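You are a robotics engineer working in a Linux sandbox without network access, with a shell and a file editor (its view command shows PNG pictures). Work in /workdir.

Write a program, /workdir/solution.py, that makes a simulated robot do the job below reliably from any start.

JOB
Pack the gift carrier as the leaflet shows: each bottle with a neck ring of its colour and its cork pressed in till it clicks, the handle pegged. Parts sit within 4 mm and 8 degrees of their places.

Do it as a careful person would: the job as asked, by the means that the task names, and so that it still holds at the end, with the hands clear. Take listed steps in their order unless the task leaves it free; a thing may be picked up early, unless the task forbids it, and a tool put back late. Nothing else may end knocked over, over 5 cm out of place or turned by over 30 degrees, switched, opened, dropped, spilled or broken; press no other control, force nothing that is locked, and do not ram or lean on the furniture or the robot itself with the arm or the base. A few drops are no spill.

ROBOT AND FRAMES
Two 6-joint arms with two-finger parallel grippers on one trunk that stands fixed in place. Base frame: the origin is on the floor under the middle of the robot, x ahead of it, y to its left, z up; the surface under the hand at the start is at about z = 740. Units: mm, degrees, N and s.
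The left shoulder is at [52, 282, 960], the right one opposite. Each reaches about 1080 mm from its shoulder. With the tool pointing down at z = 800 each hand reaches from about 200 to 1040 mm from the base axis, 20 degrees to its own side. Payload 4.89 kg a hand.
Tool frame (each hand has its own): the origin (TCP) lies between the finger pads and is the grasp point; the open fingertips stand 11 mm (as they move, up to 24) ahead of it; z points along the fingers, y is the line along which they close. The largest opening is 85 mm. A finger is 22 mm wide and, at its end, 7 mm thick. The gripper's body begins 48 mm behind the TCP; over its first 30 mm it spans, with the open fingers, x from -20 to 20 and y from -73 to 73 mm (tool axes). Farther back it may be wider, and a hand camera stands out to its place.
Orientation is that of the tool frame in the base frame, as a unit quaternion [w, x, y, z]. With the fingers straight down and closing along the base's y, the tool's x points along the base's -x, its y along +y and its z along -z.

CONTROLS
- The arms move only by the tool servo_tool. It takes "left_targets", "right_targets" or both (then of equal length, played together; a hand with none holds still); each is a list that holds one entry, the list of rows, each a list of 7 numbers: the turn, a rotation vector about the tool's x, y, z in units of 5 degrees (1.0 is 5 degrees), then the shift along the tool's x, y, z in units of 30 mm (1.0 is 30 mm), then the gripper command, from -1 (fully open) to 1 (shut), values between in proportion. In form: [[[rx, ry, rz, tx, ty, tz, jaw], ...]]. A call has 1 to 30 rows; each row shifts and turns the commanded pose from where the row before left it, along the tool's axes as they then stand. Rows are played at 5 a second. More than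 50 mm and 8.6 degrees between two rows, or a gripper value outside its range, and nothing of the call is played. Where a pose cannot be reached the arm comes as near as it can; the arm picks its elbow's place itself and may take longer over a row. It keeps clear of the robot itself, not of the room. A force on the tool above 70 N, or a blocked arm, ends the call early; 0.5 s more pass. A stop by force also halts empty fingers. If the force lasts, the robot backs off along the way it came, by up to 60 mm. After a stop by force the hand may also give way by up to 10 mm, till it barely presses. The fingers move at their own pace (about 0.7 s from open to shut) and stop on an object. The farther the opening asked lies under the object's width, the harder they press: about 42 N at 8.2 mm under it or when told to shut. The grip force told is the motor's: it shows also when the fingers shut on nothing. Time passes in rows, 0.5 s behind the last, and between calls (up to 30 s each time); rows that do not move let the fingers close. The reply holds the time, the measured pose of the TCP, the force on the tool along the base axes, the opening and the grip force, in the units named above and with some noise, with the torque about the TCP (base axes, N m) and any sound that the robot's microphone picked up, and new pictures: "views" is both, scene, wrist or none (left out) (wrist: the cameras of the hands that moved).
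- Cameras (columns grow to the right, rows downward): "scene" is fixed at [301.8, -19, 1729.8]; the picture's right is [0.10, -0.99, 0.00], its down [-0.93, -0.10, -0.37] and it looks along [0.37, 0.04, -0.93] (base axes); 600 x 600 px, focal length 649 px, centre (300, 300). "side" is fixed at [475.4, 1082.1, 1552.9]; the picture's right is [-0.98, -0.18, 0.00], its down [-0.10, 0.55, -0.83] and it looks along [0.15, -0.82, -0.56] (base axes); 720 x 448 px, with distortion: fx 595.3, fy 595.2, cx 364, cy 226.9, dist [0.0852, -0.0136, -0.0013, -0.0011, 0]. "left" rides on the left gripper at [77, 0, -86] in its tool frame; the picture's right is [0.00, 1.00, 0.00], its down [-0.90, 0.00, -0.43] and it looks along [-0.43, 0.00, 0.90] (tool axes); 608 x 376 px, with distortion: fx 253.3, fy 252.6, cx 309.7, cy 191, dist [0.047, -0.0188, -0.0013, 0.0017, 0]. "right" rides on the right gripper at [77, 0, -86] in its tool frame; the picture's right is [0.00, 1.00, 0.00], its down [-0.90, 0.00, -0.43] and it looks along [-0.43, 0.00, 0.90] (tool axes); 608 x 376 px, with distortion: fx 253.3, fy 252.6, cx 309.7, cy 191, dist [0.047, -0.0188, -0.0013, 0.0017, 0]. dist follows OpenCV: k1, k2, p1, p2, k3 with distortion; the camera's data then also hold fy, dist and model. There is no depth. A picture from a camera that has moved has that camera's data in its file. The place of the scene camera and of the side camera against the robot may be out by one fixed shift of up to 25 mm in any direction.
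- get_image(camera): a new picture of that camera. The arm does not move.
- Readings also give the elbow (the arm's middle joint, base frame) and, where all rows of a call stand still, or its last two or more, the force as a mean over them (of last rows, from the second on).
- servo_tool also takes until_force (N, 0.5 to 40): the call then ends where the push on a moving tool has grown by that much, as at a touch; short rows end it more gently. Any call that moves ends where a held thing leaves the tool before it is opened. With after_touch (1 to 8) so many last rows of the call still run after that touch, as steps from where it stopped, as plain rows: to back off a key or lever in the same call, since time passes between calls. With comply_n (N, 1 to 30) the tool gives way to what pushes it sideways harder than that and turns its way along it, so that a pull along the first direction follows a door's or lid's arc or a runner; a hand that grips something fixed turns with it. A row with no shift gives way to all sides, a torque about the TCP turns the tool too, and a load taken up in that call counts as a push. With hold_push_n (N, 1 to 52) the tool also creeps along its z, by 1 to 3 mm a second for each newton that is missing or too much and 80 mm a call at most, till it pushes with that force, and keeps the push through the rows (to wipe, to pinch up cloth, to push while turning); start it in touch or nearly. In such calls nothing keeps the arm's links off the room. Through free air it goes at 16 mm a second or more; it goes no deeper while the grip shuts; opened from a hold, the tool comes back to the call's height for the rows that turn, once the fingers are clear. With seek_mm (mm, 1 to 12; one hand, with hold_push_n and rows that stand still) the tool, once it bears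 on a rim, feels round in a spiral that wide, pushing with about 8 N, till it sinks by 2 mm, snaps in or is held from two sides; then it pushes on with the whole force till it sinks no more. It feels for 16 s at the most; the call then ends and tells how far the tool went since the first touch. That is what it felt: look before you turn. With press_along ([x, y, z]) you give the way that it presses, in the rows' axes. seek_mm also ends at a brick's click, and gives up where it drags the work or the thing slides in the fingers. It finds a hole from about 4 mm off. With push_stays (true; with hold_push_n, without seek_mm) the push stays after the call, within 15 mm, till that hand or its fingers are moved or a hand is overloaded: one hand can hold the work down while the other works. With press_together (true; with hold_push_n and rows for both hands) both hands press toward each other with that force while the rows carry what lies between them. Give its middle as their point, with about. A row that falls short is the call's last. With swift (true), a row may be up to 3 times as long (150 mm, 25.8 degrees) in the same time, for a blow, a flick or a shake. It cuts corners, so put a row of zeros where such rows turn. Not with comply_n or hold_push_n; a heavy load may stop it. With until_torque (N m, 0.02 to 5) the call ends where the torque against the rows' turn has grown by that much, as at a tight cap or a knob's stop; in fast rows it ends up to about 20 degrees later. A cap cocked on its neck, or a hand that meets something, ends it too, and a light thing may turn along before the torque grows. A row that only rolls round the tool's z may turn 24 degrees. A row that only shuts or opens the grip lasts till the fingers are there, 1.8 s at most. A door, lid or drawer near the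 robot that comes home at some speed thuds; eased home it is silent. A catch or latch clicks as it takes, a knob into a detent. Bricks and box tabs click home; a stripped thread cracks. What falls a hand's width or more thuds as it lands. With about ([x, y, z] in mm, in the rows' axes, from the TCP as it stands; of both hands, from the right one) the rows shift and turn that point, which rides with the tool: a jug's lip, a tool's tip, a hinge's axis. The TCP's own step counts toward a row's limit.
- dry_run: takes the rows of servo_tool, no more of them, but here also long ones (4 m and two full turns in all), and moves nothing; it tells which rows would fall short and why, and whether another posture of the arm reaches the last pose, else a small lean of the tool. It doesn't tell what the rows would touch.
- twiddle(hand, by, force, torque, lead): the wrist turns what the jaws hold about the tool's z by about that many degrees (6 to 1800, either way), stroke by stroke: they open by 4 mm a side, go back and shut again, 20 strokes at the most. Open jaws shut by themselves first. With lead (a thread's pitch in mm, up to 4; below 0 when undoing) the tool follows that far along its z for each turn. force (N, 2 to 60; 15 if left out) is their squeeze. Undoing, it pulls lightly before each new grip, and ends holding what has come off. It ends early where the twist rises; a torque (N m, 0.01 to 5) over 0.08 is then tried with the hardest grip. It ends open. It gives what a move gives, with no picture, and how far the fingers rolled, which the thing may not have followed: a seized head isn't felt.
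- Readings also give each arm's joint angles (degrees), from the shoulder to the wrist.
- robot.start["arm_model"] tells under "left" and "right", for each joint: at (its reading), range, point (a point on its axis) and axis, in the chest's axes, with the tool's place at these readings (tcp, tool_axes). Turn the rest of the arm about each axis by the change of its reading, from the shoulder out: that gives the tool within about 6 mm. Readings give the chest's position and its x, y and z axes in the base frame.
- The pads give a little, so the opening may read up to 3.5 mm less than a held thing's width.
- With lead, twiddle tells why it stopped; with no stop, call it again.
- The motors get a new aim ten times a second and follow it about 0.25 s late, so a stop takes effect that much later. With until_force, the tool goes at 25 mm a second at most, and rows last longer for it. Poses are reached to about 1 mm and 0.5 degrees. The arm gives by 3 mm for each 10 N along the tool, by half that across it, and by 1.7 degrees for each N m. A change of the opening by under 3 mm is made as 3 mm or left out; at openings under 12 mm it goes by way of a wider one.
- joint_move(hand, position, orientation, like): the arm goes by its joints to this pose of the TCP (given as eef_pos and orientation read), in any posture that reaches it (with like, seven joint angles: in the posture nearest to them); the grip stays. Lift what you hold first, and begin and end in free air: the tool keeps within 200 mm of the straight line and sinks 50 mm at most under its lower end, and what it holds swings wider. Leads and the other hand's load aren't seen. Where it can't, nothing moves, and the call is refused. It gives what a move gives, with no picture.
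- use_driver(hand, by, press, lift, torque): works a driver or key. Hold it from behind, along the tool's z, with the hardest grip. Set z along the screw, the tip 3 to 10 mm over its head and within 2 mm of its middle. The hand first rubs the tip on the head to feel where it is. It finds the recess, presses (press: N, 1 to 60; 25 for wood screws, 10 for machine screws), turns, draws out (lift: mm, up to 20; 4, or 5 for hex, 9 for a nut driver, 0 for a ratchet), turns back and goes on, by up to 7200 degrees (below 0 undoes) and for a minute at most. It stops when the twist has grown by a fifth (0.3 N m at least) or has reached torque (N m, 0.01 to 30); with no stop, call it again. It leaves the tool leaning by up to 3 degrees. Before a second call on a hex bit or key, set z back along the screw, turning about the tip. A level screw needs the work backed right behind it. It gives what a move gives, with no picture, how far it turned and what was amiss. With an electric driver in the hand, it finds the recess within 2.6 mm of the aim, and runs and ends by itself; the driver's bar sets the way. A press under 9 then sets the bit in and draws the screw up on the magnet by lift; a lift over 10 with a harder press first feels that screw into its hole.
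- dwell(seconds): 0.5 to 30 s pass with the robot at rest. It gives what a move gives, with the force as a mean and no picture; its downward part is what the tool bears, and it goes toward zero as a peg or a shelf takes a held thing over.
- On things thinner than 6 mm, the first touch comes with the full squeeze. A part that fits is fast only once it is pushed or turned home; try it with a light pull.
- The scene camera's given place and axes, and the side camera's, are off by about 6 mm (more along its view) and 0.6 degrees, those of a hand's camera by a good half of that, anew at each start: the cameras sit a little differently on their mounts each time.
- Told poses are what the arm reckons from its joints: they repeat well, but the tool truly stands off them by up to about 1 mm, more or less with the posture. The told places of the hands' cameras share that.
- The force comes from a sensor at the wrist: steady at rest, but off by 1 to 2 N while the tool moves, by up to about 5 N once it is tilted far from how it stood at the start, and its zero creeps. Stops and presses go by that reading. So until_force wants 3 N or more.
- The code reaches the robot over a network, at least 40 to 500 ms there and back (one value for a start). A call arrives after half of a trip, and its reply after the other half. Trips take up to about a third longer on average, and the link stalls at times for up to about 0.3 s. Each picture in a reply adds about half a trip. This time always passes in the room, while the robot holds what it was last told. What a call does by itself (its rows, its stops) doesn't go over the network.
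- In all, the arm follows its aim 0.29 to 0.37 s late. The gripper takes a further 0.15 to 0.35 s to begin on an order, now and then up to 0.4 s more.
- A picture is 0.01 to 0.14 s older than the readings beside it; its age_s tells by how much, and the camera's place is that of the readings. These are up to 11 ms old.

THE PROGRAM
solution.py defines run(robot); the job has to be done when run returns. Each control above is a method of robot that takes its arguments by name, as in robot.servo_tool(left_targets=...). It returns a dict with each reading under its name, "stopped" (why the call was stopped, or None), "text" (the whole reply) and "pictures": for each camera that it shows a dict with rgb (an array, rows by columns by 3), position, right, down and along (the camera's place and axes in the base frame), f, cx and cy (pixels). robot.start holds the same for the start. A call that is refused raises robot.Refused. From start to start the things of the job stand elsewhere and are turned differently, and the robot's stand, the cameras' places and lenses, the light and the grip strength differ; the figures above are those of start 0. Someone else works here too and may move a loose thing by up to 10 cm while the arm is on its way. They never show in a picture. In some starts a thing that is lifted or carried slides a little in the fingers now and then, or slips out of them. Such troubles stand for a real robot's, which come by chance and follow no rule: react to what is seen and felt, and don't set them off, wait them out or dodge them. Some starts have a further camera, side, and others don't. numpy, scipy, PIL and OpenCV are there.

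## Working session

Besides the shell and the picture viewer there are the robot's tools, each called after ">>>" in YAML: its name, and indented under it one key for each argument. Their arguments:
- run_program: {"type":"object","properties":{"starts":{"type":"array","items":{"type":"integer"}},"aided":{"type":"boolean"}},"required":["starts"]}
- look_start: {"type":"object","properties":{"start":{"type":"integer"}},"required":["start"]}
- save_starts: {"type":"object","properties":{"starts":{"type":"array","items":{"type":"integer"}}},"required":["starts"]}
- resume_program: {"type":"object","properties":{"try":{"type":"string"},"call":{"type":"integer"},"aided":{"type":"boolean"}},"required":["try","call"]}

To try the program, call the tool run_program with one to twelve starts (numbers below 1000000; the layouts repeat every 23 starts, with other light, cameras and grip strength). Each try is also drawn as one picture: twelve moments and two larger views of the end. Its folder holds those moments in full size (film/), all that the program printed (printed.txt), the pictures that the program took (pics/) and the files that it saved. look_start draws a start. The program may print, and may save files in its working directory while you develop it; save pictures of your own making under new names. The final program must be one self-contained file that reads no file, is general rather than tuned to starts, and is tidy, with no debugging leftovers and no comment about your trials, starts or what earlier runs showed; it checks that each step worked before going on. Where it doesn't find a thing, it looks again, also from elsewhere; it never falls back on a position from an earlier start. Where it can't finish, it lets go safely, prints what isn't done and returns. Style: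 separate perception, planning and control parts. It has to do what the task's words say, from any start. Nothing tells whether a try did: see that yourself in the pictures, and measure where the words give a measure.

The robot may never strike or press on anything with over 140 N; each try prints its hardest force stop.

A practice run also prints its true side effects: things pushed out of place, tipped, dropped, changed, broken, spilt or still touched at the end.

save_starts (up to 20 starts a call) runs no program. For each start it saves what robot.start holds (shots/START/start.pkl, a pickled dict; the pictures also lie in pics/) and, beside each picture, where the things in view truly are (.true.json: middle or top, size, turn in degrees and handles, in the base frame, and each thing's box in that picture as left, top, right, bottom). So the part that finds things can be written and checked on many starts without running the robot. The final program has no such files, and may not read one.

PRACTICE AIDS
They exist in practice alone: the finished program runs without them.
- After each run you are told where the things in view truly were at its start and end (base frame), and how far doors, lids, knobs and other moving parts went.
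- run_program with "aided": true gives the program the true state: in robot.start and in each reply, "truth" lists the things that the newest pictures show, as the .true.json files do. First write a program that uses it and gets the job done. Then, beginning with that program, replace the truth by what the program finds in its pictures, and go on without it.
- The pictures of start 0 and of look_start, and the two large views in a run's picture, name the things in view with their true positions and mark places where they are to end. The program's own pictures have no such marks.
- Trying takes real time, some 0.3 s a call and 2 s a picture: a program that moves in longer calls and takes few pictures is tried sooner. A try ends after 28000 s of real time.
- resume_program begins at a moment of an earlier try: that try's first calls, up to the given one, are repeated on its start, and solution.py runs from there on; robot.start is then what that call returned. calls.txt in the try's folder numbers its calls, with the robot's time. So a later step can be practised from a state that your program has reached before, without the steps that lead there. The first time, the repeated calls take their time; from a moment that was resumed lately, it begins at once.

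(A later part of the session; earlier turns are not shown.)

>>> run_program:
  starts: [140,141,142,143,144,145,146,147,148,149]

```text
start 140: the program ran to its end; ended at 1310 s after 551 calls; force stops 0; side effects: none; picture: runs/034_start140/film.png
truly, at the start (base frame, mm): bottle carrier middle [851.0, 146.0, 828.0], turned -83.0 degrees; slotted divider middle [757.0, 354.0, 772.0], turned -98.0 degrees; slotted divider middle [801.0, 348.0, 772.0], turned -98.0 degrees; small sloe gin bottle middle [1011.0, 117.0, 800.0], turned -115.0 degrees; neck ring middle [649.0, 290.0, 746.0], turned -39.0 degrees; small sloe gin bottle middle [730.0, 191.0, 800.0], turned 140.0 degrees; neck ring middle [730.0, 71.0, 746.0], turned -176.0 degrees; small elderflower bottle middle [653.0, 125.0, 800.0], turned -106.0 degrees; neck ring middle [647.0, -20.0, 746.0], turned 177.0 degrees; small elderflower bottle middle [870.0, 304.0, 800.0], turned 37.0 degrees; neck ring middle [721.0, -64.0, 746.0], turned -64.0 degrees; handle bar middle [935.0, -32.0, 746.0], turned -99.0 degrees; brass peg middle [707.0, 27.0, 754.0], turned -110.0 degrees; brass peg middle [645.0, 70.0, 754.0], turned -157.0 degrees; cork stopper middle [921.0, -171.0, 753.0], turned 115.0 degrees; cork stopper middle [955.0, 211.0, 753.0], turned -173.0 degrees
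truly, at the end (base frame, mm): bottle carrier middle [851.0, 146.0, 828.0], turned -83.0 degrees; slotted divider middle [850.0, 146.0, 774.0], turned 97.0 degrees; slotted divider middle [851.0, 146.0, 774.0], turned 7.0 degrees; small sloe gin bottle middle [871.0, 173.0, 808.0], turned -18.0 degrees; neck ring middle [870.0, 174.0, 844.0], turned -84.0 degrees; small sloe gin bottle middle [830.0, 118.0, 808.0], turned -138.0 degrees; neck ring middle [829.0, 118.0, 844.0], turned 71.0 degrees; small elderflower bottle middle [878.0, 124.0, 808.0], turned 7.0 degrees; neck ring middle [878.0, 125.0, 844.0], turned -158.0 degrees; small elderflower bottle middle [822.0, 166.0, 808.0], turned 28.0 degrees; neck ring middle [821.0, 167.0, 844.0], turned -87.0 degrees; handle bar middle [851.0, 146.0, 898.0], turned -83.0 degrees; brass peg middle [842.0, 211.0, 903.0], turned -147.0 degrees; brass peg middle [860.0, 80.0, 903.0], turned -45.0 degrees; cork stopper middle [830.0, 118.0, 868.0], turned 18.0 degrees; cork stopper middle [822.0, 166.0, 868.0], turned -93.0 degrees
[134] red bottle has slid in the fingers. [226] red ring is not where it was. [514] peg has slid in the fingers. | packed 17 home 17

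start 141: the program ran to its end; ended at 1155 s after 518 calls; force stops 0; side effects: none; picture: runs/034_start141/film.png
truly, at the start (base frame, mm): bottle carrier middle [821.0, 262.0, 828.0], turned 79.0 degrees; slotted divider middle [643.0, 371.0, 772.0], turned -121.0 degrees; slotted divider middle [680.0, 348.0, 772.0], turned -121.0 degrees; small sloe gin bottle middle [552.0, 250.0, 800.0], turned 133.0 degrees; neck ring middle [741.0, -159.0, 746.0], turned 139.0 degrees; small sloe gin bottle middle [973.0, 344.0, 800.0], turned 168.0 degrees; neck ring middle [823.0, -130.0, 746.0], turned -112.0 degrees; small elderflower bottle middle [984.0, 254.0, 800.0], turned 61.0 degrees; neck ring middle [655.0, 69.0, 746.0], turned -115.0 degrees; small elderflower bottle middle [638.0, 226.0, 800.0], turned 101.0 degrees; neck ring middle [548.0, -85.0, 746.0], turned 3.0 degrees; handle bar middle [897.0, 94.0, 746.0], turned 78.0 degrees; brass peg middle [675.0, 116.0, 754.0], turned -58.0 degrees; brass peg middle [791.0, 131.0, 754.0], turned 86.0 degrees; cork stopper middle [993.0, 126.0, 753.0], turned -70.0 degrees; cork stopper middle [648.0, 173.0, 753.0], turned 5.0 degrees
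truly, at the end (base frame, mm): bottle carrier middle [820.0, 262.0, 828.0], turned 79.0 degrees; slotted divider middle [820.0, 262.0, 774.0], turned 79.0 degrees; slotted divider middle [820.0, 262.0, 774.0], turned 169.0 degrees; small sloe gin bottle middle [851.0, 281.0, 808.0], turned 17.0 degrees; neck ring middle [852.0, 280.0, 844.0], turned -68.0 degrees; small sloe gin bottle middle [791.0, 242.0, 808.0], turned 111.0 degrees; neck ring middle [792.0, 241.0, 844.0], turned -138.0 degrees; small elderflower bottle middle [800.0, 292.0, 808.0], turned -175.0 degrees; neck ring middle [842.0, 231.0, 844.0], turned 174.0 degrees; small elderflower bottle middle [841.0, 231.0, 808.0], turned 135.0 degrees; neck ring middle [801.0, 292.0, 844.0], turned 143.0 degrees; handle bar middle [820.0, 261.0, 898.0], turned 79.0 degrees; brass peg middle [833.0, 326.0, 903.0], turned 172.0 degrees; brass peg middle [808.0, 197.0, 903.0], turned -135.0 degrees; cork stopper middle [841.0, 231.0, 868.0], turned -111.0 degrees; cork stopper middle [851.0, 281.0, 868.0], turned -126.0 degrees
 | packed 17 home 17

start 142: the program ran to its end; ended at 1360 s after 604 calls; force stops 0; side effects: none; picture: runs/034_start142/film.png
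truly, at the start (base frame, mm): bottle carrier middle [852.0, -33.0, 828.0], turned 90.0 degrees; slotted divider middle [750.0, 221.0, 772.0], turned -86.0 degrees; slotted divider middle [794.0, 224.0, 772.0], turned -86.0 degrees; small sloe gin bottle middle [842.0, 330.0, 800.0], turned -136.0 degrees; neck ring middle [648.0, -98.0, 746.0], turned -25.0 degrees; small sloe gin bottle middle [718.0, 61.0, 800.0], turned -90.0 degrees; neck ring middle [601.0, 105.0, 746.0], turned 104.0 degrees; small elderflower bottle middle [1006.0, -52.0, 800.0], turned 50.0 degrees; neck ring middle [683.0, -251.0, 746.0], turned -15.0 degrees; small elderflower bottle middle [993.0, 209.0, 800.0], turned -42.0 degrees; neck ring middle [681.0, -340.0, 746.0], turned 83.0 degrees; handle bar middle [916.0, -209.0, 746.0], turned -87.0 degrees; brass peg middle [871.0, -415.0, 754.0], turned 2.0 degrees; brass peg middle [857.0, 158.0, 754.0], turned -146.0 degrees; cork stopper middle [935.0, 127.0, 753.0], turned -174.0 degrees; cork stopper middle [1028.0, -180.0, 753.0], turned -45.0 degrees
truly, at the end (base frame, mm): bottle carrier middle [853.0, -30.0, 828.0], turned 90.0 degrees; slotted divider middle [853.0, -30.0, 774.0], turned -90.0 degrees; slotted divider middle [853.0, -30.0, 774.0], turned 180.0 degrees; small sloe gin bottle middle [830.0, -54.0, 808.0], turned -91.0 degrees; neck ring middle [829.0, -54.0, 844.0], turned 65.0 degrees; small sloe gin bottle middle [880.0, -3.0, 808.0], turned 0.0 degrees; neck ring middle [880.0, -3.0, 844.0], turned -165.0 degrees; small elderflower bottle middle [829.0, -4.0, 808.0], turned 50.0 degrees; neck ring middle [881.0, -55.0, 844.0], turned 105.0 degrees; small elderflower bottle middle [880.0, -55.0,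 808.0], turned -73.0 degrees; neck ring middle [830.0, -4.0, 844.0], turned 2.0 degrees; handle bar middle [854.0, -30.0, 898.0], turned -90.0 degrees; brass peg middle [853.0, -96.0, 903.0], turned 136.0 degrees; brass peg middle [854.0, 36.0, 903.0], turned 49.0 degrees; cork stopper middle [830.0, -54.0, 868.0], turned 156.0 degrees; cork stopper middle [829.0, -4.0, 868.0], turned 15.0 degrees
[252] fingers missed the yellow ring. [477] handle bar does not go through its slots. | packed 17 home 17

start 143: the program ran to its end; ended at 1254 s after 546 calls; force stops 0; side effects: none; picture: runs/034_start143/film.png
truly, at the start (base frame, mm): bottle carrier middle [731.0, 66.0, 828.0], turned 105.0 degrees; slotted divider middle [673.0, 215.0, 772.0], turned -90.0 degrees; slotted divider middle [717.0, 215.0, 772.0], turned -90.0 degrees; small sloe gin bottle middle [687.0, 320.0, 800.0], turned -134.0 degrees; neck ring middle [559.0, -96.0, 746.0], turned 8.0 degrees; small sloe gin bottle middle [590.0, 89.0, 800.0], turned -144.0 degrees; neck ring middle [685.0, -182.0, 746.0], turned 124.0 degrees; small elderflower bottle middle [833.0, 228.0, 800.0], turned 7.0 degrees; neck ring middle [823.0, -326.0, 746.0], turned 25.0 degrees; small elderflower bottle middle [974.0, 122.0, 800.0], turned -38.0 degrees; neck ring middle [578.0, -17.0, 746.0], turned -108.0 degrees; handle bar middle [998.0, -75.0, 746.0], turned -94.0 degrees; brass peg middle [887.0, -188.0, 754.0], turned -16.0 degrees; brass peg middle [525.0, -248.0, 754.0], turned -17.0 degrees; cork stopper middle [678.0, -95.0, 753.0], turned 130.0 degrees; cork stopper middle [925.0, 7.0, 753.0], turned -55.0 degrees
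truly, at the end (base frame, mm): bottle carrier middle [731.0, 67.0, 828.0], turned 105.0 degrees; slotted divider middle [731.0, 67.0, 774.0], turned -75.0 degrees; slotted divider middle [730.0, 67.0, 774.0], turned -165.0 degrees; small sloe gin bottle middle [714.0, 36.0, 808.0], turned -150.0 degrees; neck ring middle [715.0, 36.0, 844.0], turned 97.0 degrees; small sloe gin bottle middle [748.0, 98.0, 808.0], turned 171.0 degrees; neck ring middle [749.0, 98.0, 844.0], turned -86.0 degrees; small elderflower bottle middle [763.0, 48.0, 808.0], turned 36.0 degrees; neck ring middle [699.0, 86.0, 844.0], turned -35.0 degrees; small elderflower bottle middle [700.0, 86.0, 808.0], turned 97.0 degrees; neck ring middle [763.0, 48.0, 844.0], turned 117.0 degrees; handle bar middle [730.0, 67.0, 898.0], turned -75.0 degrees; brass peg middle [747.0, 4.0, 903.0], turned -45.0 degrees; brass peg middle [713.0, 131.0, 903.0], turned 103.0 degrees; cork stopper middle [748.0, 98.0, 868.0], turned 55.0 degrees; cork stopper middle [714.0, 36.0, 868.0], turned -145.0 degrees
[506] peg has slid in the fingers. | packed 17 home 17

start 144: the program ran to its end; ended at 1310 s after 550 calls; force stops 0; side effects: none; picture: runs/034_start144/film.png
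truly, at the start (base frame, mm): bottle carrier middle [795.0, 5.0, 828.0], turned -89.0 degrees; slotted divider middle [639.0, 178.0, 772.0], turned -106.0 degrees; slotted divider middle [681.0, 166.0, 772.0], turned -106.0 degrees; small sloe gin bottle middle [677.0, 289.0, 800.0], turned 26.0 degrees; neck ring middle [864.0, 114.0, 746.0], turned 123.0 degrees; small sloe gin bottle middle [908.0, -34.0, 800.0], turned -180.0 degrees; neck ring middle [605.0, -165.0, 746.0], turned -180.0 degrees; small elderflower bottle middle [670.0, 31.0, 800.0], turned -83.0 degrees; neck ring middle [937.0, -102.0, 746.0], turned -20.0 degrees; small elderflower bottle middle [812.0, 179.0, 800.0], turned -71.0 degrees; neck ring middle [940.0, -258.0, 746.0], turned 156.0 degrees; handle bar middle [861.0, -197.0, 746.0], turned -79.0 degrees; brass peg middle [618.0, -5.0, 754.0], turned 10.0 degrees; brass peg middle [926.0, -172.0, 754.0], turned -19.0 degrees; cork stopper middle [560.0, 42.0, 753.0], turned -1.0 degrees; cork stopper middle [627.0, -242.0, 753.0], turned 20.0 degrees
truly, at the end (base frame, mm): bottle carrier middle [795.0, 5.0, 828.0], turned -90.0 degrees; slotted divider middle [795.0, 5.0, 774.0], turned 90.0 degrees; slotted divider middle [795.0, 4.0, 774.0], turned -180.0 degrees; small sloe gin bottle middle [821.0, 30.0, 808.0], turned 42.0 degrees; neck ring middle [821.0, 30.0, 844.0], turned 157.0 degrees; small sloe gin bottle middle [768.0, -22.0, 808.0], turned 90.0 degrees; neck ring middle [768.0, -22.0, 844.0], turned -45.0 degrees; small elderflower bottle middle [769.0, 30.0, 808.0], turned 22.0 degrees; neck ring middle [769.0, 30.0, 844.0], turned 10.0 degrees; small elderflower bottle middle [819.0, -22.0, 808.0], turned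 -26.0 degrees; neck ring middle [819.0, -22.0, 844.0], turned -159.0 degrees; handle bar middle [795.0, 4.0, 898.0], turned -90.0 degrees; brass peg middle [795.0, -61.0, 903.0], turned -35.0 degrees; brass peg middle [795.0, 70.0, 903.0], turned 11.0 degrees; cork stopper middle [821.0, 30.0, 868.0], turned 80.0 degrees; cork stopper middle [768.0, -22.0, 868.0], turned 21.0 degrees
[206] red ring has slid in the fingers. [307] left hand was stopped on its way: stopped in row 7 (left hand): the held thing left the tool; the commanded pose is now the measured one. [307] cork has slipped out of the fingers. | packed 17 home 17

start 145: the program ran to its end; ended at 1281 s after 547 calls; force stops 0; side effects: none; picture: runs/034_start145/film.png
truly, at the start (base frame, mm): bottle carrier middle [633.0, 99.0, 828.0], turned 22.0 degrees; slotted divider middle [635.0, 331.0, 772.0], turned -69.0 degrees; slotted divider middle [676.0, 346.0, 772.0], turned -69.0 degrees; small sloe gin bottle middle [882.0, 266.0, 800.0], turned -9.0 degrees; neck ring middle [955.0, 241.0, 746.0], turned 121.0 degrees; small sloe gin bottle middle [875.0, 501.0, 800.0], turned 30.0 degrees; neck ring middle [892.0, -180.0, 746.0], turned -1.0 degrees; small elderflower bottle middle [833.0, 401.0, 800.0], turned 164.0 degrees; neck ring middle [650.0, -11.0, 746.0], turned -28.0 degrees; small elderflower bottle middle [731.0, 220.0, 800.0], turned 87.0 degrees; neck ring middle [941.0, -125.0, 746.0], turned -126.0 degrees; handle bar middle [918.0, 96.0, 746.0], turned 74.0 degrees; brass peg middle [813.0, 86.0, 754.0], turned 60.0 degrees; brass peg middle [784.0, 260.0, 754.0], turned 86.0 degrees; cork stopper middle [989.0, 110.0, 753.0], turned -8.0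 degrees; cork stopper middle [836.0, 196.0, 753.0], turned -171.0 degrees
truly, at the end (base frame, mm): bottle carrier middle [634.0, 101.0, 828.0], turned 22.0 degrees; slotted divider middle [634.0, 101.0, 774.0], turned -158.0 degrees; slotted divider middle [634.0, 101.0, 774.0], turned -68.0 degrees; small sloe gin bottle middle [603.0, 117.0, 808.0], turned 148.0 degrees; neck ring middle [603.0, 117.0, 844.0], turned 23.0 degrees; small sloe gin bottle middle [666.0, 86.0, 808.0], turned -23.0 degrees; neck ring middle [667.0, 86.0, 844.0], turned 66.0 degrees; small elderflower bottle middle [622.0, 68.0, 808.0], turned 111.0 degrees; neck ring middle [648.0, 135.0, 844.0], turned 7.0 degrees; small elderflower bottle middle [648.0, 135.0, 808.0], turned -116.0 degrees; neck ring middle [622.0, 68.0, 844.0], turned 7.0 degrees; handle bar middle [635.0, 101.0, 898.0], turned 22.0 degrees; brass peg middle [695.0, 126.0, 903.0], turned -9.0 degrees; brass peg middle [573.0, 76.0, 903.0], turned 93.0 degrees; cork stopper middle [666.0, 86.0, 868.0], turned 118.0 degrees; cork stopper middle [603.0, 117.0, 868.0], turned -149.0 degrees
[152] yellow bottle has slid in the fingers. [280] yellow ring has slid in the fingers. [448] handle bar has slid in the fingers. | packed 17 home 17

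start 146: the program ran to its end; ended at 1154 s after 514 calls; force stops 0; side effects: none; picture: runs/034_start146/film.png
truly, at the start (base frame, mm): bottle carrier middle [807.0, 7.0, 828.0], turned -92.0 degrees; slotted divider middle [646.0, 137.0, 772.0], turned -95.0 degrees; slotted divider middle [690.0, 134.0, 772.0], turned -95.0 degrees; small sloe gin bottle middle [681.0, 2.0, 800.0], turned 59.0 degrees; neck ring middle [773.0, 178.0, 746.0], turned -137.0 degrees; small sloe gin bottle middle [553.0, 114.0, 800.0], turned 75.0 degrees; neck ring middle [941.0, -216.0, 746.0], turned -51.0 degrees; small elderflower bottle middle [617.0, 272.0, 800.0], turned -170.0 degrees; neck ring middle [687.0, -78.0, 746.0], turned 114.0 degrees; small elderflower bottle middle [879.0, 131.0, 800.0], turned 150.0 degrees; neck ring middle [862.0, -218.0, 746.0], turned -89.0 degrees; handle bar middle [976.0, 14.0, 746.0], turned -74.0 degrees; brass peg middle [926.0, -144.0, 754.0], turned -104.0 degrees; brass peg middle [911.0, -40.0, 754.0], turned -137.0 degrees; cork stopper middle [884.0, -94.0, 753.0], turned 23.0 degrees; cork stopper middle [870.0, -168.0, 753.0], turned 36.0 degrees
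truly, at the end (base frame, mm): bottle carrier middle [807.0, 7.0, 828.0], turned -92.0 degrees; slotted divider middle [807.0, 7.0, 774.0], turned 88.0 degrees; slotted divider middle [807.0, 7.0, 774.0], turned 177.0 degrees; small sloe gin bottle middle [780.0, -15.0, 808.0], turned 178.0 degrees; neck ring middle [781.0, -16.0, 844.0], turned -80.0 degrees; small sloe gin bottle middle [834.0, 31.0, 808.0], turned -17.0 degrees; neck ring middle [834.0, 30.0, 844.0], turned -7.0 degrees; small elderflower bottle middle [833.0, -19.0, 808.0], turned -67.0 degrees; neck ring middle [784.0, 33.0, 844.0], turned -53.0 degrees; small elderflower bottle middle [784.0, 33.0, 808.0], turned -92.0 degrees; neck ring middle [832.0, -19.0, 844.0], turned -62.0 degrees; handle bar middle [807.0, 7.0, 898.0], turned -92.0 degrees; brass peg middle [810.0, 72.0, 903.0], turned -81.0 degrees; brass peg middle [804.0, -59.0, 903.0], turned -143.0 degrees; cork stopper middle [784.0, 33.0, 868.0], turned 52.0 degrees; cork stopper middle [833.0, -19.0, 868.0], turned -11.0 degrees
 | packed 17 home 17

start 147: the program ran to its end; ended at 1472 s after 634 calls; force stops 0; side effects: none; picture: runs/034_start147/film.png
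truly, at the start (base frame, mm): bottle carrier middle [836.0, 35.0, 828.0], turned -91.0 degrees; slotted divider middle [699.0, 217.0, 772.0], turned -103.0 degrees; slotted divider middle [742.0, 207.0, 772.0], turned -103.0 degrees; small sloe gin bottle middle [867.0, 155.0, 800.0], turned 111.0 degrees; neck ring middle [589.0, -94.0, 746.0], turned -142.0 degrees; small sloe gin bottle middle [730.0, -32.0, 800.0], turned -37.0 degrees; neck ring middle [913.0, -190.0, 746.0], turned -136.0 degrees; small elderflower bottle middle [601.0, 239.0, 800.0], turned 89.0 degrees; neck ring middle [715.0, -286.0, 746.0], turned -6.0 degrees; small elderflower bottle middle [799.0, 339.0, 800.0], turned 72.0 degrees; neck ring middle [741.0, 86.0, 746.0], turned -57.0 degrees; handle bar middle [926.0, 65.0, 746.0], turned 92.0 degrees; brass peg middle [679.0, -171.0, 754.0], turned 79.0 degrees; brass peg middle [990.0, -81.0, 754.0], turned -52.0 degrees; cork stopper middle [757.0, -166.0, 753.0], turned 166.0 degrees; cork stopper middle [1085.0, -162.0, 753.0], turned 160.0 degrees
truly, at the end (base frame, mm): bottle carrier middle [838.0, 23.0, 828.0], turned -92.0 degrees; slotted divider middle [837.0, 23.0, 774.0], turned -92.0 degrees; slotted divider middle [837.0, 23.0, 774.0], turned 178.0 degrees; small sloe gin bottle middle [812.0, -3.0, 808.0], turned 123.0 degrees; neck ring middle [864.0, 49.0, 844.0], turned 66.0 degrees; small sloe gin bottle middle [864.0, 49.0, 808.0], turned -99.0 degrees; neck ring middle [812.0, -2.0, 844.0], turned -153.0 degrees; small elderflower bottle middle [864.0, -3.0, 808.0], turned 133.0 degrees; neck ring middle [813.0, 49.0, 844.0], turned 82.0 degrees; small elderflower bottle middle [813.0, 49.0, 808.0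], turned -110.0 degrees; neck ring middle [863.0, -3.0, 844.0], turned -150.0 degrees; handle bar middle [838.0, 22.0, 898.0], turned 88.0 degrees; brass peg middle [840.0, 88.0, 903.0], turned 32.0 degrees; brass peg middle [835.0, -44.0, 903.0], turned -15.0 degrees; cork stopper middle [813.0, 49.0, 868.0], turned -134.0 degrees; cork stopper middle [864.0, -3.0, 868.0], turned 81.0 degrees
[465] handle bar does not go through its slots. [512] carrier has moved. | packed 17 home 17

start 148: the program ran to its end; ended at 1444 s after 616 calls; force stops 0; side effects: none; picture: runs/034_start148/film.png
truly, at the start (base frame, mm): bottle carrier middle [892.0, 118.0, 828.0], turned 178.0 degrees; slotted divider middle [736.0, 201.0, 772.0], turned -103.0 degrees; slotted divider middle [779.0, 192.0, 772.0], turned -103.0 degrees; small sloe gin bottle middle [851.0, 14.0, 800.0], turned 107.0 degrees; neck ring middle [667.0, -115.0, 746.0], turned 126.0 degrees; small sloe gin bottle middle [631.0, 67.0, 800.0], turned -58.0 degrees; neck ring middle [762.0, 10.0, 746.0], turned 39.0 degrees; small elderflower bottle middle [960.0, 4.0, 800.0], turned 130.0 degrees; neck ring middle [803.0, -344.0, 746.0], turned 168.0 degrees; small elderflower bottle middle [659.0, 255.0, 800.0], turned -155.0 degrees; neck ring middle [569.0, -183.0, 746.0], turned -142.0 degrees; handle bar middle [922.0, -156.0, 746.0], turned -87.0 degrees; brass peg middle [517.0, -88.0, 754.0], turned 88.0 degrees; brass peg middle [920.0, -49.0, 754.0], turned 16.0 degrees; cork stopper middle [980.0, -120.0, 753.0], turned 67.0 degrees; cork stopper middle [744.0, -108.0, 753.0], turned 120.0 degrees
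truly, at the end (base frame, mm): bottle carrier middle [891.0, 118.0, 828.0], turned 177.0 degrees; slotted divider middle [891.0, 118.0, 774.0], turned -3.0 degrees; slotted divider middle [891.0, 118.0, 774.0], turned -93.0 degrees; small sloe gin bottle middle [915.0, 90.0, 808.0], turned 165.0 degrees; neck ring middle [915.0, 90.0, 844.0], turned 117.0 degrees; small sloe gin bottle middle [868.0, 143.0, 808.0], turned 164.0 degrees; neck ring middle [869.0, 142.0, 844.0], turned 51.0 degrees; small elderflower bottle middle [916.0, 142.0, 808.0], turned 127.0 degrees; neck ring middle [916.0, 142.0, 844.0], turned -123.0 degrees; small elderflower bottle middle [863.0, 96.0, 808.0], turned -7.0 degrees; neck ring middle [864.0, 96.0, 844.0], turned -100.0 degrees; handle bar middle [892.0, 119.0, 898.0], turned 177.0 degrees; brass peg middle [958.0, 115.0, 903.0], turned -95.0 degrees; brass peg middle [826.0, 122.0, 903.0], turned -46.0 degrees; cork stopper middle [915.0, 90.0, 868.0], turned 66.0 degrees; cork stopper middle [868.0, 143.0, 868.0], turned 122.0 degrees
[111] red bottle has slid in the fingers. [175] yellow bottle has slid in the fingers. [258] fingers missed the red ring. [513] handle bar does not go through its slots. | packed 17 home 17

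start 149: the program ran to its end; ended at 1252 s after 540 calls; force stops 0; side effects: none; picture: runs/034_start149/film.png
truly, at the start (base frame, mm): bottle carrier middle [594.0, 55.0, 828.0], turned -47.0 degrees; slotted divider middle [607.0, 237.0, 772.0], turned -95.0 degrees; slotted divider middle [651.0, 233.0, 772.0], turned -95.0 degrees; small sloe gin bottle middle [422.0, -27.0, 800.0], turned -72.0 degrees; neck ring middle [339.0, -41.0, 746.0], turned 22.0 degrees; small sloe gin bottle middle [749.0, 93.0, 800.0], turned 120.0 degrees; neck ring middle [519.0, 174.0, 746.0], turned -83.0 degrees; small elderflower bottle middle [440.0, 231.0, 800.0], turned -91.0 degrees; neck ring middle [521.0, -124.0, 746.0], turned -147.0 degrees; small elderflower bottle middle [736.0, 316.0, 800.0], turned 108.0 degrees; neck ring middle [382.0, -181.0, 746.0], turned 142.0 degrees; handle bar middle [715.0, -233.0, 746.0], turned 91.0 degrees; brass peg middle [486.0, 20.0, 754.0], turned -20.0 degrees; brass peg middle [547.0, -276.0, 754.0], turned 128.0 degrees; cork stopper middle [522.0, -226.0, 753.0], turned 139.0 degrees; cork stopper middle [602.0, -279.0, 753.0], turned -74.0 degrees
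truly, at the end (base frame, mm): bottle carrier middle [595.0, 54.0, 828.0], turned -47.0 degrees; slotted divider middle [595.0, 54.0, 774.0], turned 133.0 degrees; slotted divider middle [594.0, 54.0, 774.0], turned -137.0 degrees; small sloe gin bottle middle [592.0, 20.0, 808.0], turned -105.0 degrees; neck ring middle [595.0, 89.0, 844.0], turned 5.0 degrees; small sloe gin bottle middle [595.0, 90.0, 808.0], turned 73.0 degrees; neck ring middle [592.0, 20.0, 844.0], turned -101.0 degrees; small elderflower bottle middle [629.0, 54.0, 808.0], turned 87.0 degrees; neck ring middle [560.0, 54.0, 844.0], turned -150.0 degrees; small elderflower bottle middle [559.0, 54.0, 808.0], turned 61.0 degrees; neck ring middle [630.0, 54.0, 844.0], turned 34.0 degrees; handle bar middle [595.0, 53.0, 898.0], turned 133.0 degrees; brass peg middle [550.0, 101.0, 903.0], turned -142.0 degrees; brass peg middle [640.0, 5.0, 903.0], turned -129.0 degrees; cork stopper middle [592.0, 20.0, 868.0], turned -179.0 degrees; cork stopper middle [595.0, 90.0, 868.0], turned -16.0 degrees
[194] red ring is not where it was. [502] peg has slid in the fingers. | packed 17 home 17
```

```bash
cd /workdir; for s in 142 147 148; do echo "== $s"; awk '/TAKE handle bar/{f=1} /TAKE peg/{f=0} f' runs/034_start$s/log.txt | cut -c1-150; done
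```

```text
== 142
TAKE handle bar [ 916.5 -208.5  739.2] call 432 t1022 right c4.3 -20/93>-20/89 tip [56.2 -0.   6. ]
    v100 handle bar ok [-0.3  0.2 -0.  -0.  -0.  -0. ] e0.93 c0.94 
    v101 handle bar ok [ 0.2  0.  -0.1  0.   0.  -0.1] e0.85 c0.96 
    feel 441 free [ 0.4 -0.3 -0.2] F [0.1 1.6 1.1] M [-240  -10    0]
    open 0 16.1 grip 36.6 F [0.2 1.6 1.3]
    v102 aside  e0.69 [ 0.8 -1.3 -0.1] e0.70 [ 0.8 -1.3 -0. ] 
  LEAVE [852.  -56.5 891.9] on carrier call 449
    v104 hand  [ 0.1  0.1  0.  -0.   0.1 -0.1] e0.35 alt 0.46 [-2.7  4.9 -1.7] w 16.1 F [-0.1  0.8  0. ] 
    v104 carrier ok [-0.3  0.3  0.  -0.  -0.   0.1] e0.85 c0.00 
    feel 454 free [ 0.1 -0.2 -0.5] F [-0.5  0.8  1.2] M [-150  -50  -60]
    v105 hand  [ 0.   0.1  0.  -0.   0.1 -0. ] e0.56 alt 0.61 [-2.2  3.4 -0.5] w 16.1 F [-0.4  0.8  1.2] 
    v105 carrier ok [0. 0. 0. 0. 0. 0.] unseen 
    feel 459 free [ 0.3  0.7 -0.6] F [ 0.1  0.2 -0.2] M [-20  10  10]
    push ok F [ 0.3  0.6 -0.3] M [-60  40  10]
    feel 462 free [-0.1 -0.1 -0.6] F [0.  0.6 0.1] M [-90  30  30]
    push ok F [-0.1  0.7  0.1] M [-100   10   40]
    feel 465 free [-0.   0.  -1.3] F [-0.4  0.2  0. ] M [-10 -50 -40]
    push ok F [-0.3  0.3 -0.2] M [-50 -30 -30]
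    feel 468 free [ 0.3 -0.3 -0.6] F [-0.3  0.6  0.4] M [-90 -30 -40]
    push ok F [-1.   0.4  0.4] M [-90 -90   0]
    feel 471 free [ 0.3 -0.3 -0.3] F [-0.7  0.  -0.3] M [ 30 -80 -50]
    push ok F [-0.4  0.1 -0.2] M [ 30 -40 -50]
    feel 474 HIT [ 0.4 -2.2  0.3] F [0.3 1.2 1.3] M [-270   40  -50]
    push BLOCKED F [0.3 1.2 1.3] M [-270   40  -50]
    v106 carrier ok [ 0.3  0.6 -0.  -0.  -0.   0.3] e0.80 c0.91 
>>> Setback: the handle bar does not go through its slots.
    v107 aside  e0.72 [ 1.1  0.4 -0. ] e0.73 [ 1.2  0.5 -0.1] 
  LEAVE [852.1 -55.6 891.9] on carrier call 483
    v109 hand  [ 0.7 -0.   0.2  0.   0.2  0. ] e0.37 alt 0.48 [-2.1  6.1 -1. ] w 16.1 F [-0.5  1.2 -0.2] 
    v109 carrier ok [ 0.3 -0.1  0.  -0.  -0.   0. ] e0.86 c0.00 
    feel 488 free [-0.1  0.6 -0.2] F [-0.2  0.7  0.7] M [-110  -20  -30]
    v110 hand  [ 0.1  0.1  0.  -0.   0.  -0. ] e0.58 alt 0.60 [-1.   2.5 -0.5] w 16.1 F [-0.2  0.6  0.6] 
    v110 carrier ok [0. 0. 0. 0. 0. 0.] unseen 
    feel 493 free [-0.2  0.2 -0.6] F [-1.1  0.5  0.5] M [-130  -70   20]
    push ok F [-1.1  0.8  0.3] M [-120  -50   20]
    feel 496 free [-0.4  0.4 -0.6] F [0.5 0.1 0. ] M [ 0 70 20]
    push ok F [ 0.5  0.2 -0. ] M [10 80 20]
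    feel 499 free [-0.6 -0.1 -0.8] F [ 0.2 -0.3  0. ] M [ 50  20 -20]
    push ok F [ 0.1 -0.2 -0.1] M [ 30 -10 -20]
    feel 502 free [-0.1  0.  -0.4] F [-0.3  0.4  0.2] M [-50 -30 -20]
    push ok F [-0.2  0.4  0.2] M [-50 -20 -20]
    feel 505 free [ 0.1 -0.4 -0.1] F [-0.2  0.7  0.2] M [-120  -30  -20]
    push ok F [-0.2  0.8  0.1] M [-120  -20  -10]
    feel 508 HIT [-0.1 -3.3  0. ] F [-0.3  1.2 -0.2] M [-120  -10  -30]
    push BLOCKED F [-0.3  1.2 -0.2] M [-120  -10  -30]
    v111 carrier ok [ 0.1  1.8  0.1 -0.  -0.   0.1] e0.80 c0.91 
    feel 512 HIT [-0.1 -3.7  0.6] F [-0.4  0.7 -0.3] M [-50 -50 -30]
    push BLOCKED F [-0.4  0.7 -0.3] M [-50 -50 -30]
    v112 carrier ok [ 0.3  0.9  0.1  0.  -0.   0. ] e0.82 c0.91 
    feel 516 free [-0.1 -0.5 -0.3] F [-1.   0.1  0.1] M [-50 -40 -20]
    push ok F [-1.2  0.3 -0.2] M [-60 -40 -20]
    feel 519 free [-0.  -0.1 -0.5] F [-0.1  0.3 -0.6] M [ 10 -10 -40]
    push ok F [-0.2  0.2 -0.4] M [ 20 -10 -50]
  reached [ 0.1 -0.  -0.1  0.   0.1 -0.1] F [-0.2  0.2 -0.4]
    v113 carrier ok [ 0.1  0.2 -0.1 -0.  -0.   0.1] e0.76 c0.89 
    v113 handle bar ok [ 0.1  0.  -0.2 -0.  -0.   0. ] e0.65 
    confirm handle bar True share 0.84 [0.65]
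CENTRE call 523
    v114 carrier ok [-0.1 -0.  -0.   0.   0.  -0.1] e0.88 c0.00 
    v114 handle bar ok [-0.1  1.1 -0.1  0.   0.   0. ] e0.70 
    v115 carrier ok [ 0.  -0.3 -0.1 -0.   0.   0. ] e0.89 c0.00 
    v115 handle bar ok [ 0.  -2.3 -0.1 -0.   0.   0. ] e0.70 
    feel 532 free [ 0.2 -0.2 -0.4] F [-0.4  0.5  0.4] M [-50 -40 -30]
    open 0 16.1 grip 37.1 F [-0.3  0.4  0.4]
    v116 hand  [ 0. -0.  0.  0. -0. -0.] e0.50 alt 0.69 [ 0.6  2.5 -2.4] w 16.1 F [-0.2  0.4  0.4] 
    v116 carrier ok [-0.1  0.1 -0.1  0.  -0.  -0. ] e0.87 c0.00 
    feel 535 free [ 0.2 -0.6 -0.2] F [-0.2  0.3 -0.1] M [  0 -20 -30]
    v117 hand  [-0.3  0.1  0.  -0.   0.   0.1] e0.54 alt 0.66 [0.  3.1 1.5] w 16.1 F [-0.3  0.2 -0.1] 
    v117 carrier ok [-0.1  0.3  0.1  0.  -0.  -0. ] e0.72 c0.00 
    feel 537 free [ 0.1 -0.4 -0.1] F [-0.5  0.4 -0.3] M [-10 -70 -50]
    v118 hand  [-0.1 -0.   0.  -0.   0.   0. ] e0.61 alt 0.71 [0.3 2.9 1.5] w 16.1 F [-0.5  0.6 -0.2] 
    v118 carrier ok [ 0.2 -0.1  0.1  0.  -0.   0.1] e0.88 c0.00 
    v119 carrier ok [-0.1  0.   0.   0.   0.   0. ] e0.87 c0.00 
    v119 handle bar ok [-0.1  1.5 -0.   0.   0.  -0.1] e0.71 
  centred [ -1.8  -0.  152.3   0.   -0.   -0.1]
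CENTRE call 541
    v120 carrier ok [ 0.2  0.2 -0.  -0.   0.  -0.1] e0.75 c0.00 
    v120 handle bar ok [ 0.2  0.1 -0.  -0.   0.  -0. ] e0.69 
    v121 carrier ok [ 0.1  0.   0.  -0.   0.   0. ] e0.77 c0.00 
    v121 handle bar ok [ 0.1 -0.  -0.  -0.   0.  -0. ] e0.71 
    feel 550 free [-0.1 -0.  -0.1] F [0.4 0.9 0.6] M [-120   60    0]
    open 0 16.1 grip 36.5 F [0.3 0.9 0.6]
    v122 hand  [-0.1  0.   0.  -0.   0.   0.1] e0.67 alt 0.73 [-1.   1.9  1.4] w 16.1 F [0.3 0.9 0.6] 
    v122 carrier ok [-0.4 -0.2  0.1  0.   0.  -0. ] e0.77 c0.00 
    feel 553 free [ 0.3  0.2 -0.4] F [-0.1  0.8  0.2] M [-60  50   0]
    v123 hand  [-0. -0.  0. -0.  0.  0.] e0.65 alt 0.70 [-0.9  1.8  1.3] w 16.1 F [-0.1  0.7  0.2] 
    v123 carrier ok [ 0.1 -0.1  0.   0.  -0.   0. ] e0.80 c0.00 
    v124 carrier ok [ 0.1  0.2 -0.2 -0.  -0.  -0. ] e0.76 c0.00 
    v124 handle bar ok [ 0.1  0.2 -0.2 -0.  -0.  -0.2] e0.64 
  centred [ -0.4   0.  152.3  -0.   -0.   -0.2]
== 147
TAKE handle bar [926.4  64.9 740. ] call 420 t1054 left c5.3 -20/-89>-20/-91 tip [-56.2   0.    6. ]
    v95 handle bar ok [-0.4 -0.6 -0.   0.  -0.   0.1] e0.83 c0.93 
    v96 handle bar ok [ 0.  -0.1 -0.  -0.  -0.   0. ] e0.78 c0.94 
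    feel 429 free [ 0.4 -1.1 -0.9] F [ 0.2 -0.2 -0.9] M [-10  30 -10]
    open 0 16.0 grip 40.9 F [ 0.2 -0.1 -0.7]
    v97 aside  e0.68 [-0.5 -1.1  0.4] e0.69 [-0.5 -1.1  0.4] 
  LEAVE [836.9  56.3 892. ] on carrier call 437
    v99 hand  [-0.2  0.1  0.  -0.   0.1 -0.1] e0.44 alt 0.48 [-1.5  1.3  0.1] w 16.0 F [-0.1 -0.1 -1.1] 
    v99 carrier ok [ 0.5 -0.   0.   0.  -0.  -0.6] e0.71 c0.00 
    feel 442 free [-0.1 -0.4 -0.3] F [ 0.6  0.  -1.2] M [-30  80 -50]
    v100 hand  [-0.  -0.1  0.   0.   0.   0.1] e0.35 alt 0.41 [-1.7  2.4 -0.3] w 16.0 F [ 0.6 -0.1 -0.9] 
    v100 carrier ok [0. 0. 0. 0. 0. 0.] unseen 
    feel 447 free [-0.1 -0.3 -0.2] F [ 0.5  0.2 -1.1] M [-30 110 -80]
    push ok F [-0.1  0.2 -0.9] M [-120  110 -120]
    feel 450 free [-0.1 -0.5 -0.5] F [ 0.2  0.1 -1. ] M [-30  60 -40]
    push ok F [ 0.3  0.2 -1. ] M [-50  70 -50]
    feel 453 free [-0.1  0.1 -0.9] F [ 0.5  0.4 -1.1] M [-100  100  -50]
    push ok F [ 0.3  0.3 -1. ] M [-80  80 -40]
    feel 456 free [-0.1 -0.7 -0.2] F [ 0.4  0.2 -1.1] M [-20  60 -50]
    push ok F [ 0.3  0.3 -1.4] M [-60  40 -40]
    feel 459 free [ 0.  -0.1 -0.5] F [ 0.4  0.4 -1. ] M [-50  70 -40]
    push ok F [ 0.5  0.3 -1.1] M [-30  90 -60]
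    feel 462 HIT [ 0.4  2.5 -0.4] F [-0.5 -0.2 -1. ] M [  10   90 -100]
    push BLOCKED F [-0.5 -0.2 -1. ] M [  10   90 -100]
    v101 carrier ok [ 0.1 -1.5  0.3  0.  -0.   0. ] e0.68 c0.00 
>>> Setback: the handle bar does not go through its slots.
    v102 aside  e0.63 [ 0.2 -1.4 -0.3] e0.62 [-0.  -0.9 -0.9] 
  LEAVE [837.8  54.7 892.3] on carrier call 471
    v104 hand  [-0.4 -0.1 -0.   0.   0.   0. ] e0.35 alt 0.40 [-1.4  3.3 -3.8] w 16.0 F [ 0.2 -0.  -1.1] 
    v104 carrier ok [ 0.2  0.2  0.   0.  -0.  -0.4] e0.75 c0.00 
    feel 476 free [ 0.1 -0.1 -0.9] F [ 0.4  0.  -0.9] M [  0  60 -50]
    v105 hand  [-0.  -0.  -0.   0.  -0.   0.1] e0.37 alt 0.41 [-0.5  1.1 -1. ] w 16.0 F [ 0.2 -0.1 -0.9] 
    v105 carrier ok [0. 0. 0. 0. 0. 0.] unseen 
    feel 481 HIT [0.4 0.8 0.7] F [ 0.4  0.2 -0.8] M [-30  80 -60]
    push BLOCKED F [ 0.4  0.2 -0.8] M [-30  80 -60]
    v106 carrier ok [0. 0. 0. 0. 0. 0.] unseen 
    feel 485 free [-0.4  1.  -0.5] F [ 0.6  0.5 -0.9] M [-60  80 -60]
    push BLOCKED F [ 0.2  2.  -0.7] M [-90  80 -90]
    v107 carrier ok [0. 0. 0. 0. 0. 0.] unseen 
    feel 490 free [-0.5 -0.   0. ] F [ 0.1  0.1 -1.3] M [-30  50 -60]
    push ok F [ 0.2  0.2 -1.4] M [-60  60 -60]
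    feel 493 free [-0.1  0.1 -0. ] F [ 0.5  0.4 -1.3] M [-60 100 -70]
    push ok F [ 0.4  0.4 -1.1] M [-60  90 -80]
    feel 496 free [-0.2  0.1 -0.7] F [ 0.2  0.3 -1.1] M [-60  70 -70]
    push ok F [ 0.4  0.3 -1.3] M [-50  80 -70]
    feel 499 free [ 0.2  0.3 -0.4] F [ 0.2  0.4 -0.5] M [-50  70 -60]
    push ok F [ 0.3  0.5 -0.7] M [-50  60 -60]
    feel 502 free [-0.2  0.6 -0.1] F [0.9 0.8 1.1] M [-80 110 -70]
    push ok F [1.1 0.9 1.2] M [-140   70  -50]
    feel 505 free [-0.3  0.6 -0.3] F [ 0.   0.9 -0.4] M [-50  60 -40]
    push ok F [-0.2  0.6 -0.6] M [-80  30 -50]
    feel 508 free [-0.1  1.2  0.2] F [ 0.6  2.9 -0.9] M [-40  70 -20]
    push BLOCKED F [ 0.7  3.3 -0.7] M [-70  50   0]
    v108 carrier ok [ 0.3 -9.   0.2  0.  -0.   0. ] e0.70 c0.00 
>>> Setback: the carrier has moved.
    v109 aside  e0.60 [-1.8  1.  -0.9] e0.61 [ 0.8  1.  -1.6] 
  LEAVE [838.4  46.  892.5] on carrier call 518
    v111 hand  [ 0.   0.3  0.  -0.  -0.  -0.1] e0.36 alt 0.48 [-0.  3. -2.] w 16.0 F [-0.1 -0.2 -1. ] 
    v111 carrier ok [-0.1  0.4 -0.  -0.   0.  -0.2] e0.71 c0.00 
    feel 524 free [-0.   0.2 -0.7] F [ 0.3  0.2 -0.6] M [-10  60 -30]
    v112 hand  [ 0. -0.  0.  0. -0.  0.] e0.26 alt 0.39 [-0.7  4.4 -2.3] w 16.0 F [ 0.3  0.  -0.9] 
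    v112 carrier ok [0. 0. 0. 0. 0. 0.] unseen 
    feel 529 free [ 0.2 -0.5 -0.1] F [ 0.1  0.1 -1.6] M [ 70  60 -50]
    push ok F [ 0.1 -0.1 -1.6] M [ 40  50 -50]
    feel 532 free [ 0.2 -0.2 -0.1] F [ 0.   0.2 -0.7] M [   0   80 -100]
    push ok F [-0.2  0.2 -1. ] M [ -50   90 -110]
    feel 535 free [-0.  -0.4 -0.4] F [ 0.2  0.  -1.1] M [-10  50 -60]
    push ok F [ 0.4  0.3 -0.9] M [-40 100 -80]
    feel 538 free [-0.1 -1.1 -0.3] F [ 0.5  0.4 -1.1] M [-60 110 -70]
    push ok F [ 0.4  0.2 -1. ] M [-90  80 -60]
    feel 541 free [-0.3 -0.1  0.4] F [ 0.8  0.3 -1.1] M [-40 130 -80]
    push ok F [ 0.4  0.1 -0.9] M [-30  80 -60]
    feel 544 free [-0.1  0.8  0.7] F [ 0.   3.4 -0.5] M [160  80 -80]
    push BLOCKED F [ 0.3  3.1 -0.7] M [ 120  100 -100]
    v113 carrier ok [ 0.4 -1.7  0.1  0.  -0.  -0. ] e0.72 c0.00 
    feel 549 free [-0.1 -0.1 -0.3] F [ 0.2 -0.3 -1.1] M [ 30  50 -50]
    push ok F [ 0.2 -0.1 -1.1] M [-10  50 -40]
    feel 552 free [-0.4 -0.1 -0.1] F [ 0.2 -0.3 -1.1] M [ 40  50 -40]
    push ok F [ 0.4 -0.1 -1.2] M [ 70  80 -50]
  reached [ 0.1 -0.2  0.3 -0.1 -0.3  0.1] F [ 0.4 -0.1 -1.2]
    v114 carrier ok [-0.4 -0.1 -0.1 -0.  -0.  -0.1] e0.74 c0.90 
    v114 handle bar ok [-0.4  0.  -0.1  0.  -0.  -0. ] e0.56 
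    confirm handle bar True share 0.84 [0.57]
CENTRE call 556
    v115 carrier ok [-0.2  0.3 -0.1 -0.   0.   0.1] e0.74 c0.00 
    v115 handle bar ok [-0.  -1.2 -0.1 -0.   0.   0.1] e0.56 
    v116 carrier ok [-0.2 -0.2 -0.1 -0.   0.   0.1] e0.73 c0.00 
    v116 handle bar ok [-0.1  2.4 -0.1 -0.   0.   0. ] e0.62 
    feel 566 free [0.2 0.  0.2] F [ 0.4 -0.1 -0.5] M [ 10  60 -40]
    open 0 16.0 grip 41.2 F [ 0.2 -0.2 -0.7]
    v117 hand  [-0.   0.2 -0.  -0.   0.   0. ] e0.50 alt 0.53 [-1.4  0.4  1.5] w 16.0 F [ 0.2 -0.2 -0.7] 
    v117 carrier ok [ 0.2  0.2  0.  -0.   0.  -0. ] e0.75 c0.00 
    feel 569 free [ 0.1  0.6 -0.1] F [ 0.   0.2 -0.7] M [-20  20 -30]
    v118 hand  [-0.3  0.  -0.  -0.  -0.   0. ] e0.58 alt 0.62 [ 1.8 -0.6 -1.2] w 16.0 F [ 0.1  0.3 -0.9] 
    v118 carrier ok [-0.2  0.1  0.  -0.   0.   0.2] e0.80 c0.00 
    feel 571 free [ 0.3  0.4 -0. ] F [-0.1  0.5 -0.9] M [-70 100   0]
    v119 hand  [-0.  0. -0. -0. -0.  0.] e0.60 alt 0.62 [ 1.8 -0.  -0.7] w 16.0 F [-0.2  0.3 -0.8] 
    v119 carrier ok [-0.2  0.   0.1 -0.  -0.  -0.2] e0.77 c0.00 
    v120 carrier ok [ 0.3  0.  -0.  -0.  -0.  -0.2] e0.72 c0.00 
    v120 handle bar ok [ 0.6 -1.5 -0.  -0.   0.  -0. ] e0.62 
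  centred [  1.8   0.4 152.3  -0.    0.    0.1]
CENTRE call 575
    v121 carrier ok [-0.1 -0.4 -0.1 -0.   0.   0. ] e0.70 c0.00 
    v121 handle bar ok [-0.1 -0.  -0.1 -0.   0.   0.1] e0.66 
    v122 carrier ok [ 0.1  0.2 -0.1 -0.   0.   0.1] e0.69 c0.00 
    v122 handle bar ok [ 0.   0.2 -0.1 -0.   0.   0.1] e0.64 
    feel 584 free [ 0.1 -0.9 -0.2] F [ 0.3 -0.3 -0.9] M [ 30  80 -40]
    open 0 16.0 grip 41.0 F [ 0.2  0.1 -0.6]
    v123 hand  [ 0.1  0.2  0.  -0.   0.   0. ] e0.64 alt 0.65 [-0.3  1.4  0.6] w 16.0 F [ 0.3  0.1 -0.4] 
    v123 carrier ok [ 0.1 -0.1  0.1 -0.   0.   0. ] e0.68 c0.00 
    feel 587 free [ 0.2 -0.  -0.3] F [ 0.  -0.2 -0.7] M [-20  10 -40]
    v124 hand  [ 0.  0.  0. -0.  0.  0.] e0.62 alt 0.62 [-0.1  0.2  0.1] w 16.0 F [ 0.1  0.1 -0.8] 
    v124 carrier ok [-0.1 -0.1  0.  -0.   0.   0. ] e0.70 c0.00 
    v125 carrier ok [-0.2 -0.2 -0.  -0.   0.  -0.1] e0.69 c0.00 
    v125 handle bar ok [ 0.1 -0.1 -0.1 -0.   0.  -0. ] e0.64 
  centred [  0.    0.3 152.3  -0.    0.    0. ]
== 148
TAKE handle bar [ 923.1 -156.4  739.5] call 482 t1157 right c4.7 -20/93>-20/-3 tip [-56.2   0.    6. ]
    v113 handle bar ok [-0.7  0.3 -0.  -0.   0.  -0.1] e0.93 c0.93 
    v114 handle bar ok [-0.2  0.3 -0.1  0.   0.   0. ] e0.85 c0.94 
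    feel 491 free [-0.1 -0.1 -1. ] F [-0.2 -0.1 -0.3] M [-40 -30  20]
    open 0 16.1 grip 42.4 F [-0.1  0.2 -0.2]
    v115 aside  e0.70 [-0.1 -0.5 -0. ] e0.71 [-0.1 -0.6  0. ] 
  LEAVE [867.4 118.7 891.6] on carrier call 499
    v117 hand  [-0.3 -0.1 -0.   0.   0.1  0.1] e0.67 alt 0.70 [-1.6  2.  -0.3] w 16.1 F [-1.2  0.1  0.1] 
    v117 carrier ok [ 0.4  1.1  0.1 -0.   0.   0.1] e0.68 c0.00 
    feel 504 free [-0.2  0.   0.1] F [-0.3  0.6  0.1] M [-110  -20  -40]
    v118 hand  [-0.  0.  0. -0.  0. -0.] e0.73 alt 0.74 [-0.5  0.8 -0.2] w 16.1 F [-0.4  0.4  0.1] 
    v118 carrier ok [0. 0. 0. 0. 0. 0.] unseen 
    feel 509 free [-1.5  0.2  0.6] F [-3.3 -0.3  0.6] M [ -70 -110  -80]
    push BLOCKED F [-3.3 -0.2  0.3] M [ -70 -110  -80]
    v119 carrier ok [0. 0. 0. 0. 0. 0.] unseen 
>>> Setback: the handle bar does not go through its slots.
    v120 aside  e0.75 [-0.1 -0.9  0.3] e0.75 [ 0.5 -1.   0.2] 
  LEAVE [867.8 119.7 891.7] on carrier call 519
    v122 hand  [-0.   0.1  0.   0.  -0.   0. ] e0.68 alt 0.70 [-0.7  1.2 -0.3] w 16.1 F [-0.4  0.5  0.1] 
    v122 carrier ok [ 0.4  0.   0.1  0.   0.  -0.3] e0.72 c0.00 
    feel 524 free [0.4 0.2 0.1] F [-0.2  0.   0.1] M [-30 -10   0]
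    v123 hand  [-0. -0.  0. -0. -0.  0.] e0.74 alt 0.74 [-0.3  0.5 -0.2] w 16.1 F [-0.5 -0.  -0. ] 
    v123 carrier ok [0. 0. 0. 0. 0. 0.] unseen 
    feel 529 free [-0.2  0.2  0.2] F [-0.6  0.4 -0.2] M [-90 -80 -20]
    push ok F [-0.6  0.6 -0.1] M [-70 -80 -10]
    feel 532 free [-0.1  0.1 -0.3] F [-0.8  0.  -0.4] M [ -50 -150    0]
    push ok F [-0.7 -0.2 -0.5] M [ -50 -120  -10]
    feel 535 free [-0.4 -0.3 -1.2] F [-0.9  0.3  0.2] M [ -80 -140  -20]
    push ok F [-0.7  0.4 -0.2] M [-130  -90  -50]
    feel 538 free [-0.1  0.1 -0.7] F [-0.6  0.1  0. ] M [-70 -60 -20]
    push ok F [-0.7 -0.1  0.1] M [-70 -60 -30]
    feel 541 free [-0.1  0.1 -0.8] F [-1.1  0.2  0.6] M [ -90 -120  -10]
    push ok F [-0.7  0.3 -0.1] M [-80 -90 -10]
    feel 544 free [-1.   0.5 -0.6] F [-3.4  0.5  0.4] M [-130   40  -60]
    push ok F [-1.8  0.5  0.9] M [ 10 130 -10]
    feel 547 free [-0.7  0.2 -0.6] F [-1.8 -0.3  0.6] M [-30 -10 -20]
    push ok F [-1.  -0.2  0.4] M [-70 -20 -40]
  reached [-0.6 -0.1 -0.3 -0.3 -0.2 -0.2] F [-1.  -0.2  0.4]
    v124 carrier ok [ 0.6 -0.1  0.4  0.   0.  -0.1] e0.70 c0.00 
    v124 handle bar ok [-0.8  0.2  0.4  0.   0.  -0.1] e0.57 
    confirm handle bar True share 0.83 [0.58]
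CENTRE call 551
    v125 carrier ok [-0.4 -0.6  0.   0.   0.  -0. ] e0.69 c0.00 
    v125 handle bar ok [ 0.6 -0.5 -0.1  0.   0.  -0. ] e0.64 
    v126 carrier ok [-0.3  0.1 -0.   0.   0.  -0. ] e0.69 c0.00 
    v126 handle bar ok [-0.1  0.1 -0.1  0.   0.   0. ] e0.68 
    feel 560 free [-0.2  0.  -0.1] F [ 1.  -0.2 -0.8] M [ 20 130  10]
    open 0 16.1 grip 42.8 F [ 1.1 -0.2 -0.8]
    v127 hand  [ 0.3 -0.1  0.2  0.  -0.1  0. ] e0.47 alt 0.56 [ 0.2  1.4 -0.1] w 16.1 F [ 1.2 -0.1 -0.8] 
    v127 carrier ok [ 0.3 -0.1  0.1 -0.   0.   0.1] e0.64 c0.00 
    feel 563 free [0.1 0.4 0.3] F [ 0.2 -1.5 -0.9] M [-20  90  20]
    v128 hand  [-0.1 -0.   0.1 -0.  -0.1 -0. ] e0.50 alt 0.57 [-0.1  0.8 -0.4] w 16.1 F [ 0.2 -1.8 -1. ] 
    v128 carrier ok [ 0.2  0.3 -0.1 -0.  -0.  -0. ] e0.69 c0.00 
    v129 carrier ok [-0.  -0.2 -0.1 -0.   0.  -0. ] e0.70 c0.00 
    v129 handle bar ok [-0.2  0.2 -0.2 -0.   0.  -0. ] e0.62 
  centred [  0.    0.4 152.2  -0.    0.   -0. ]
```

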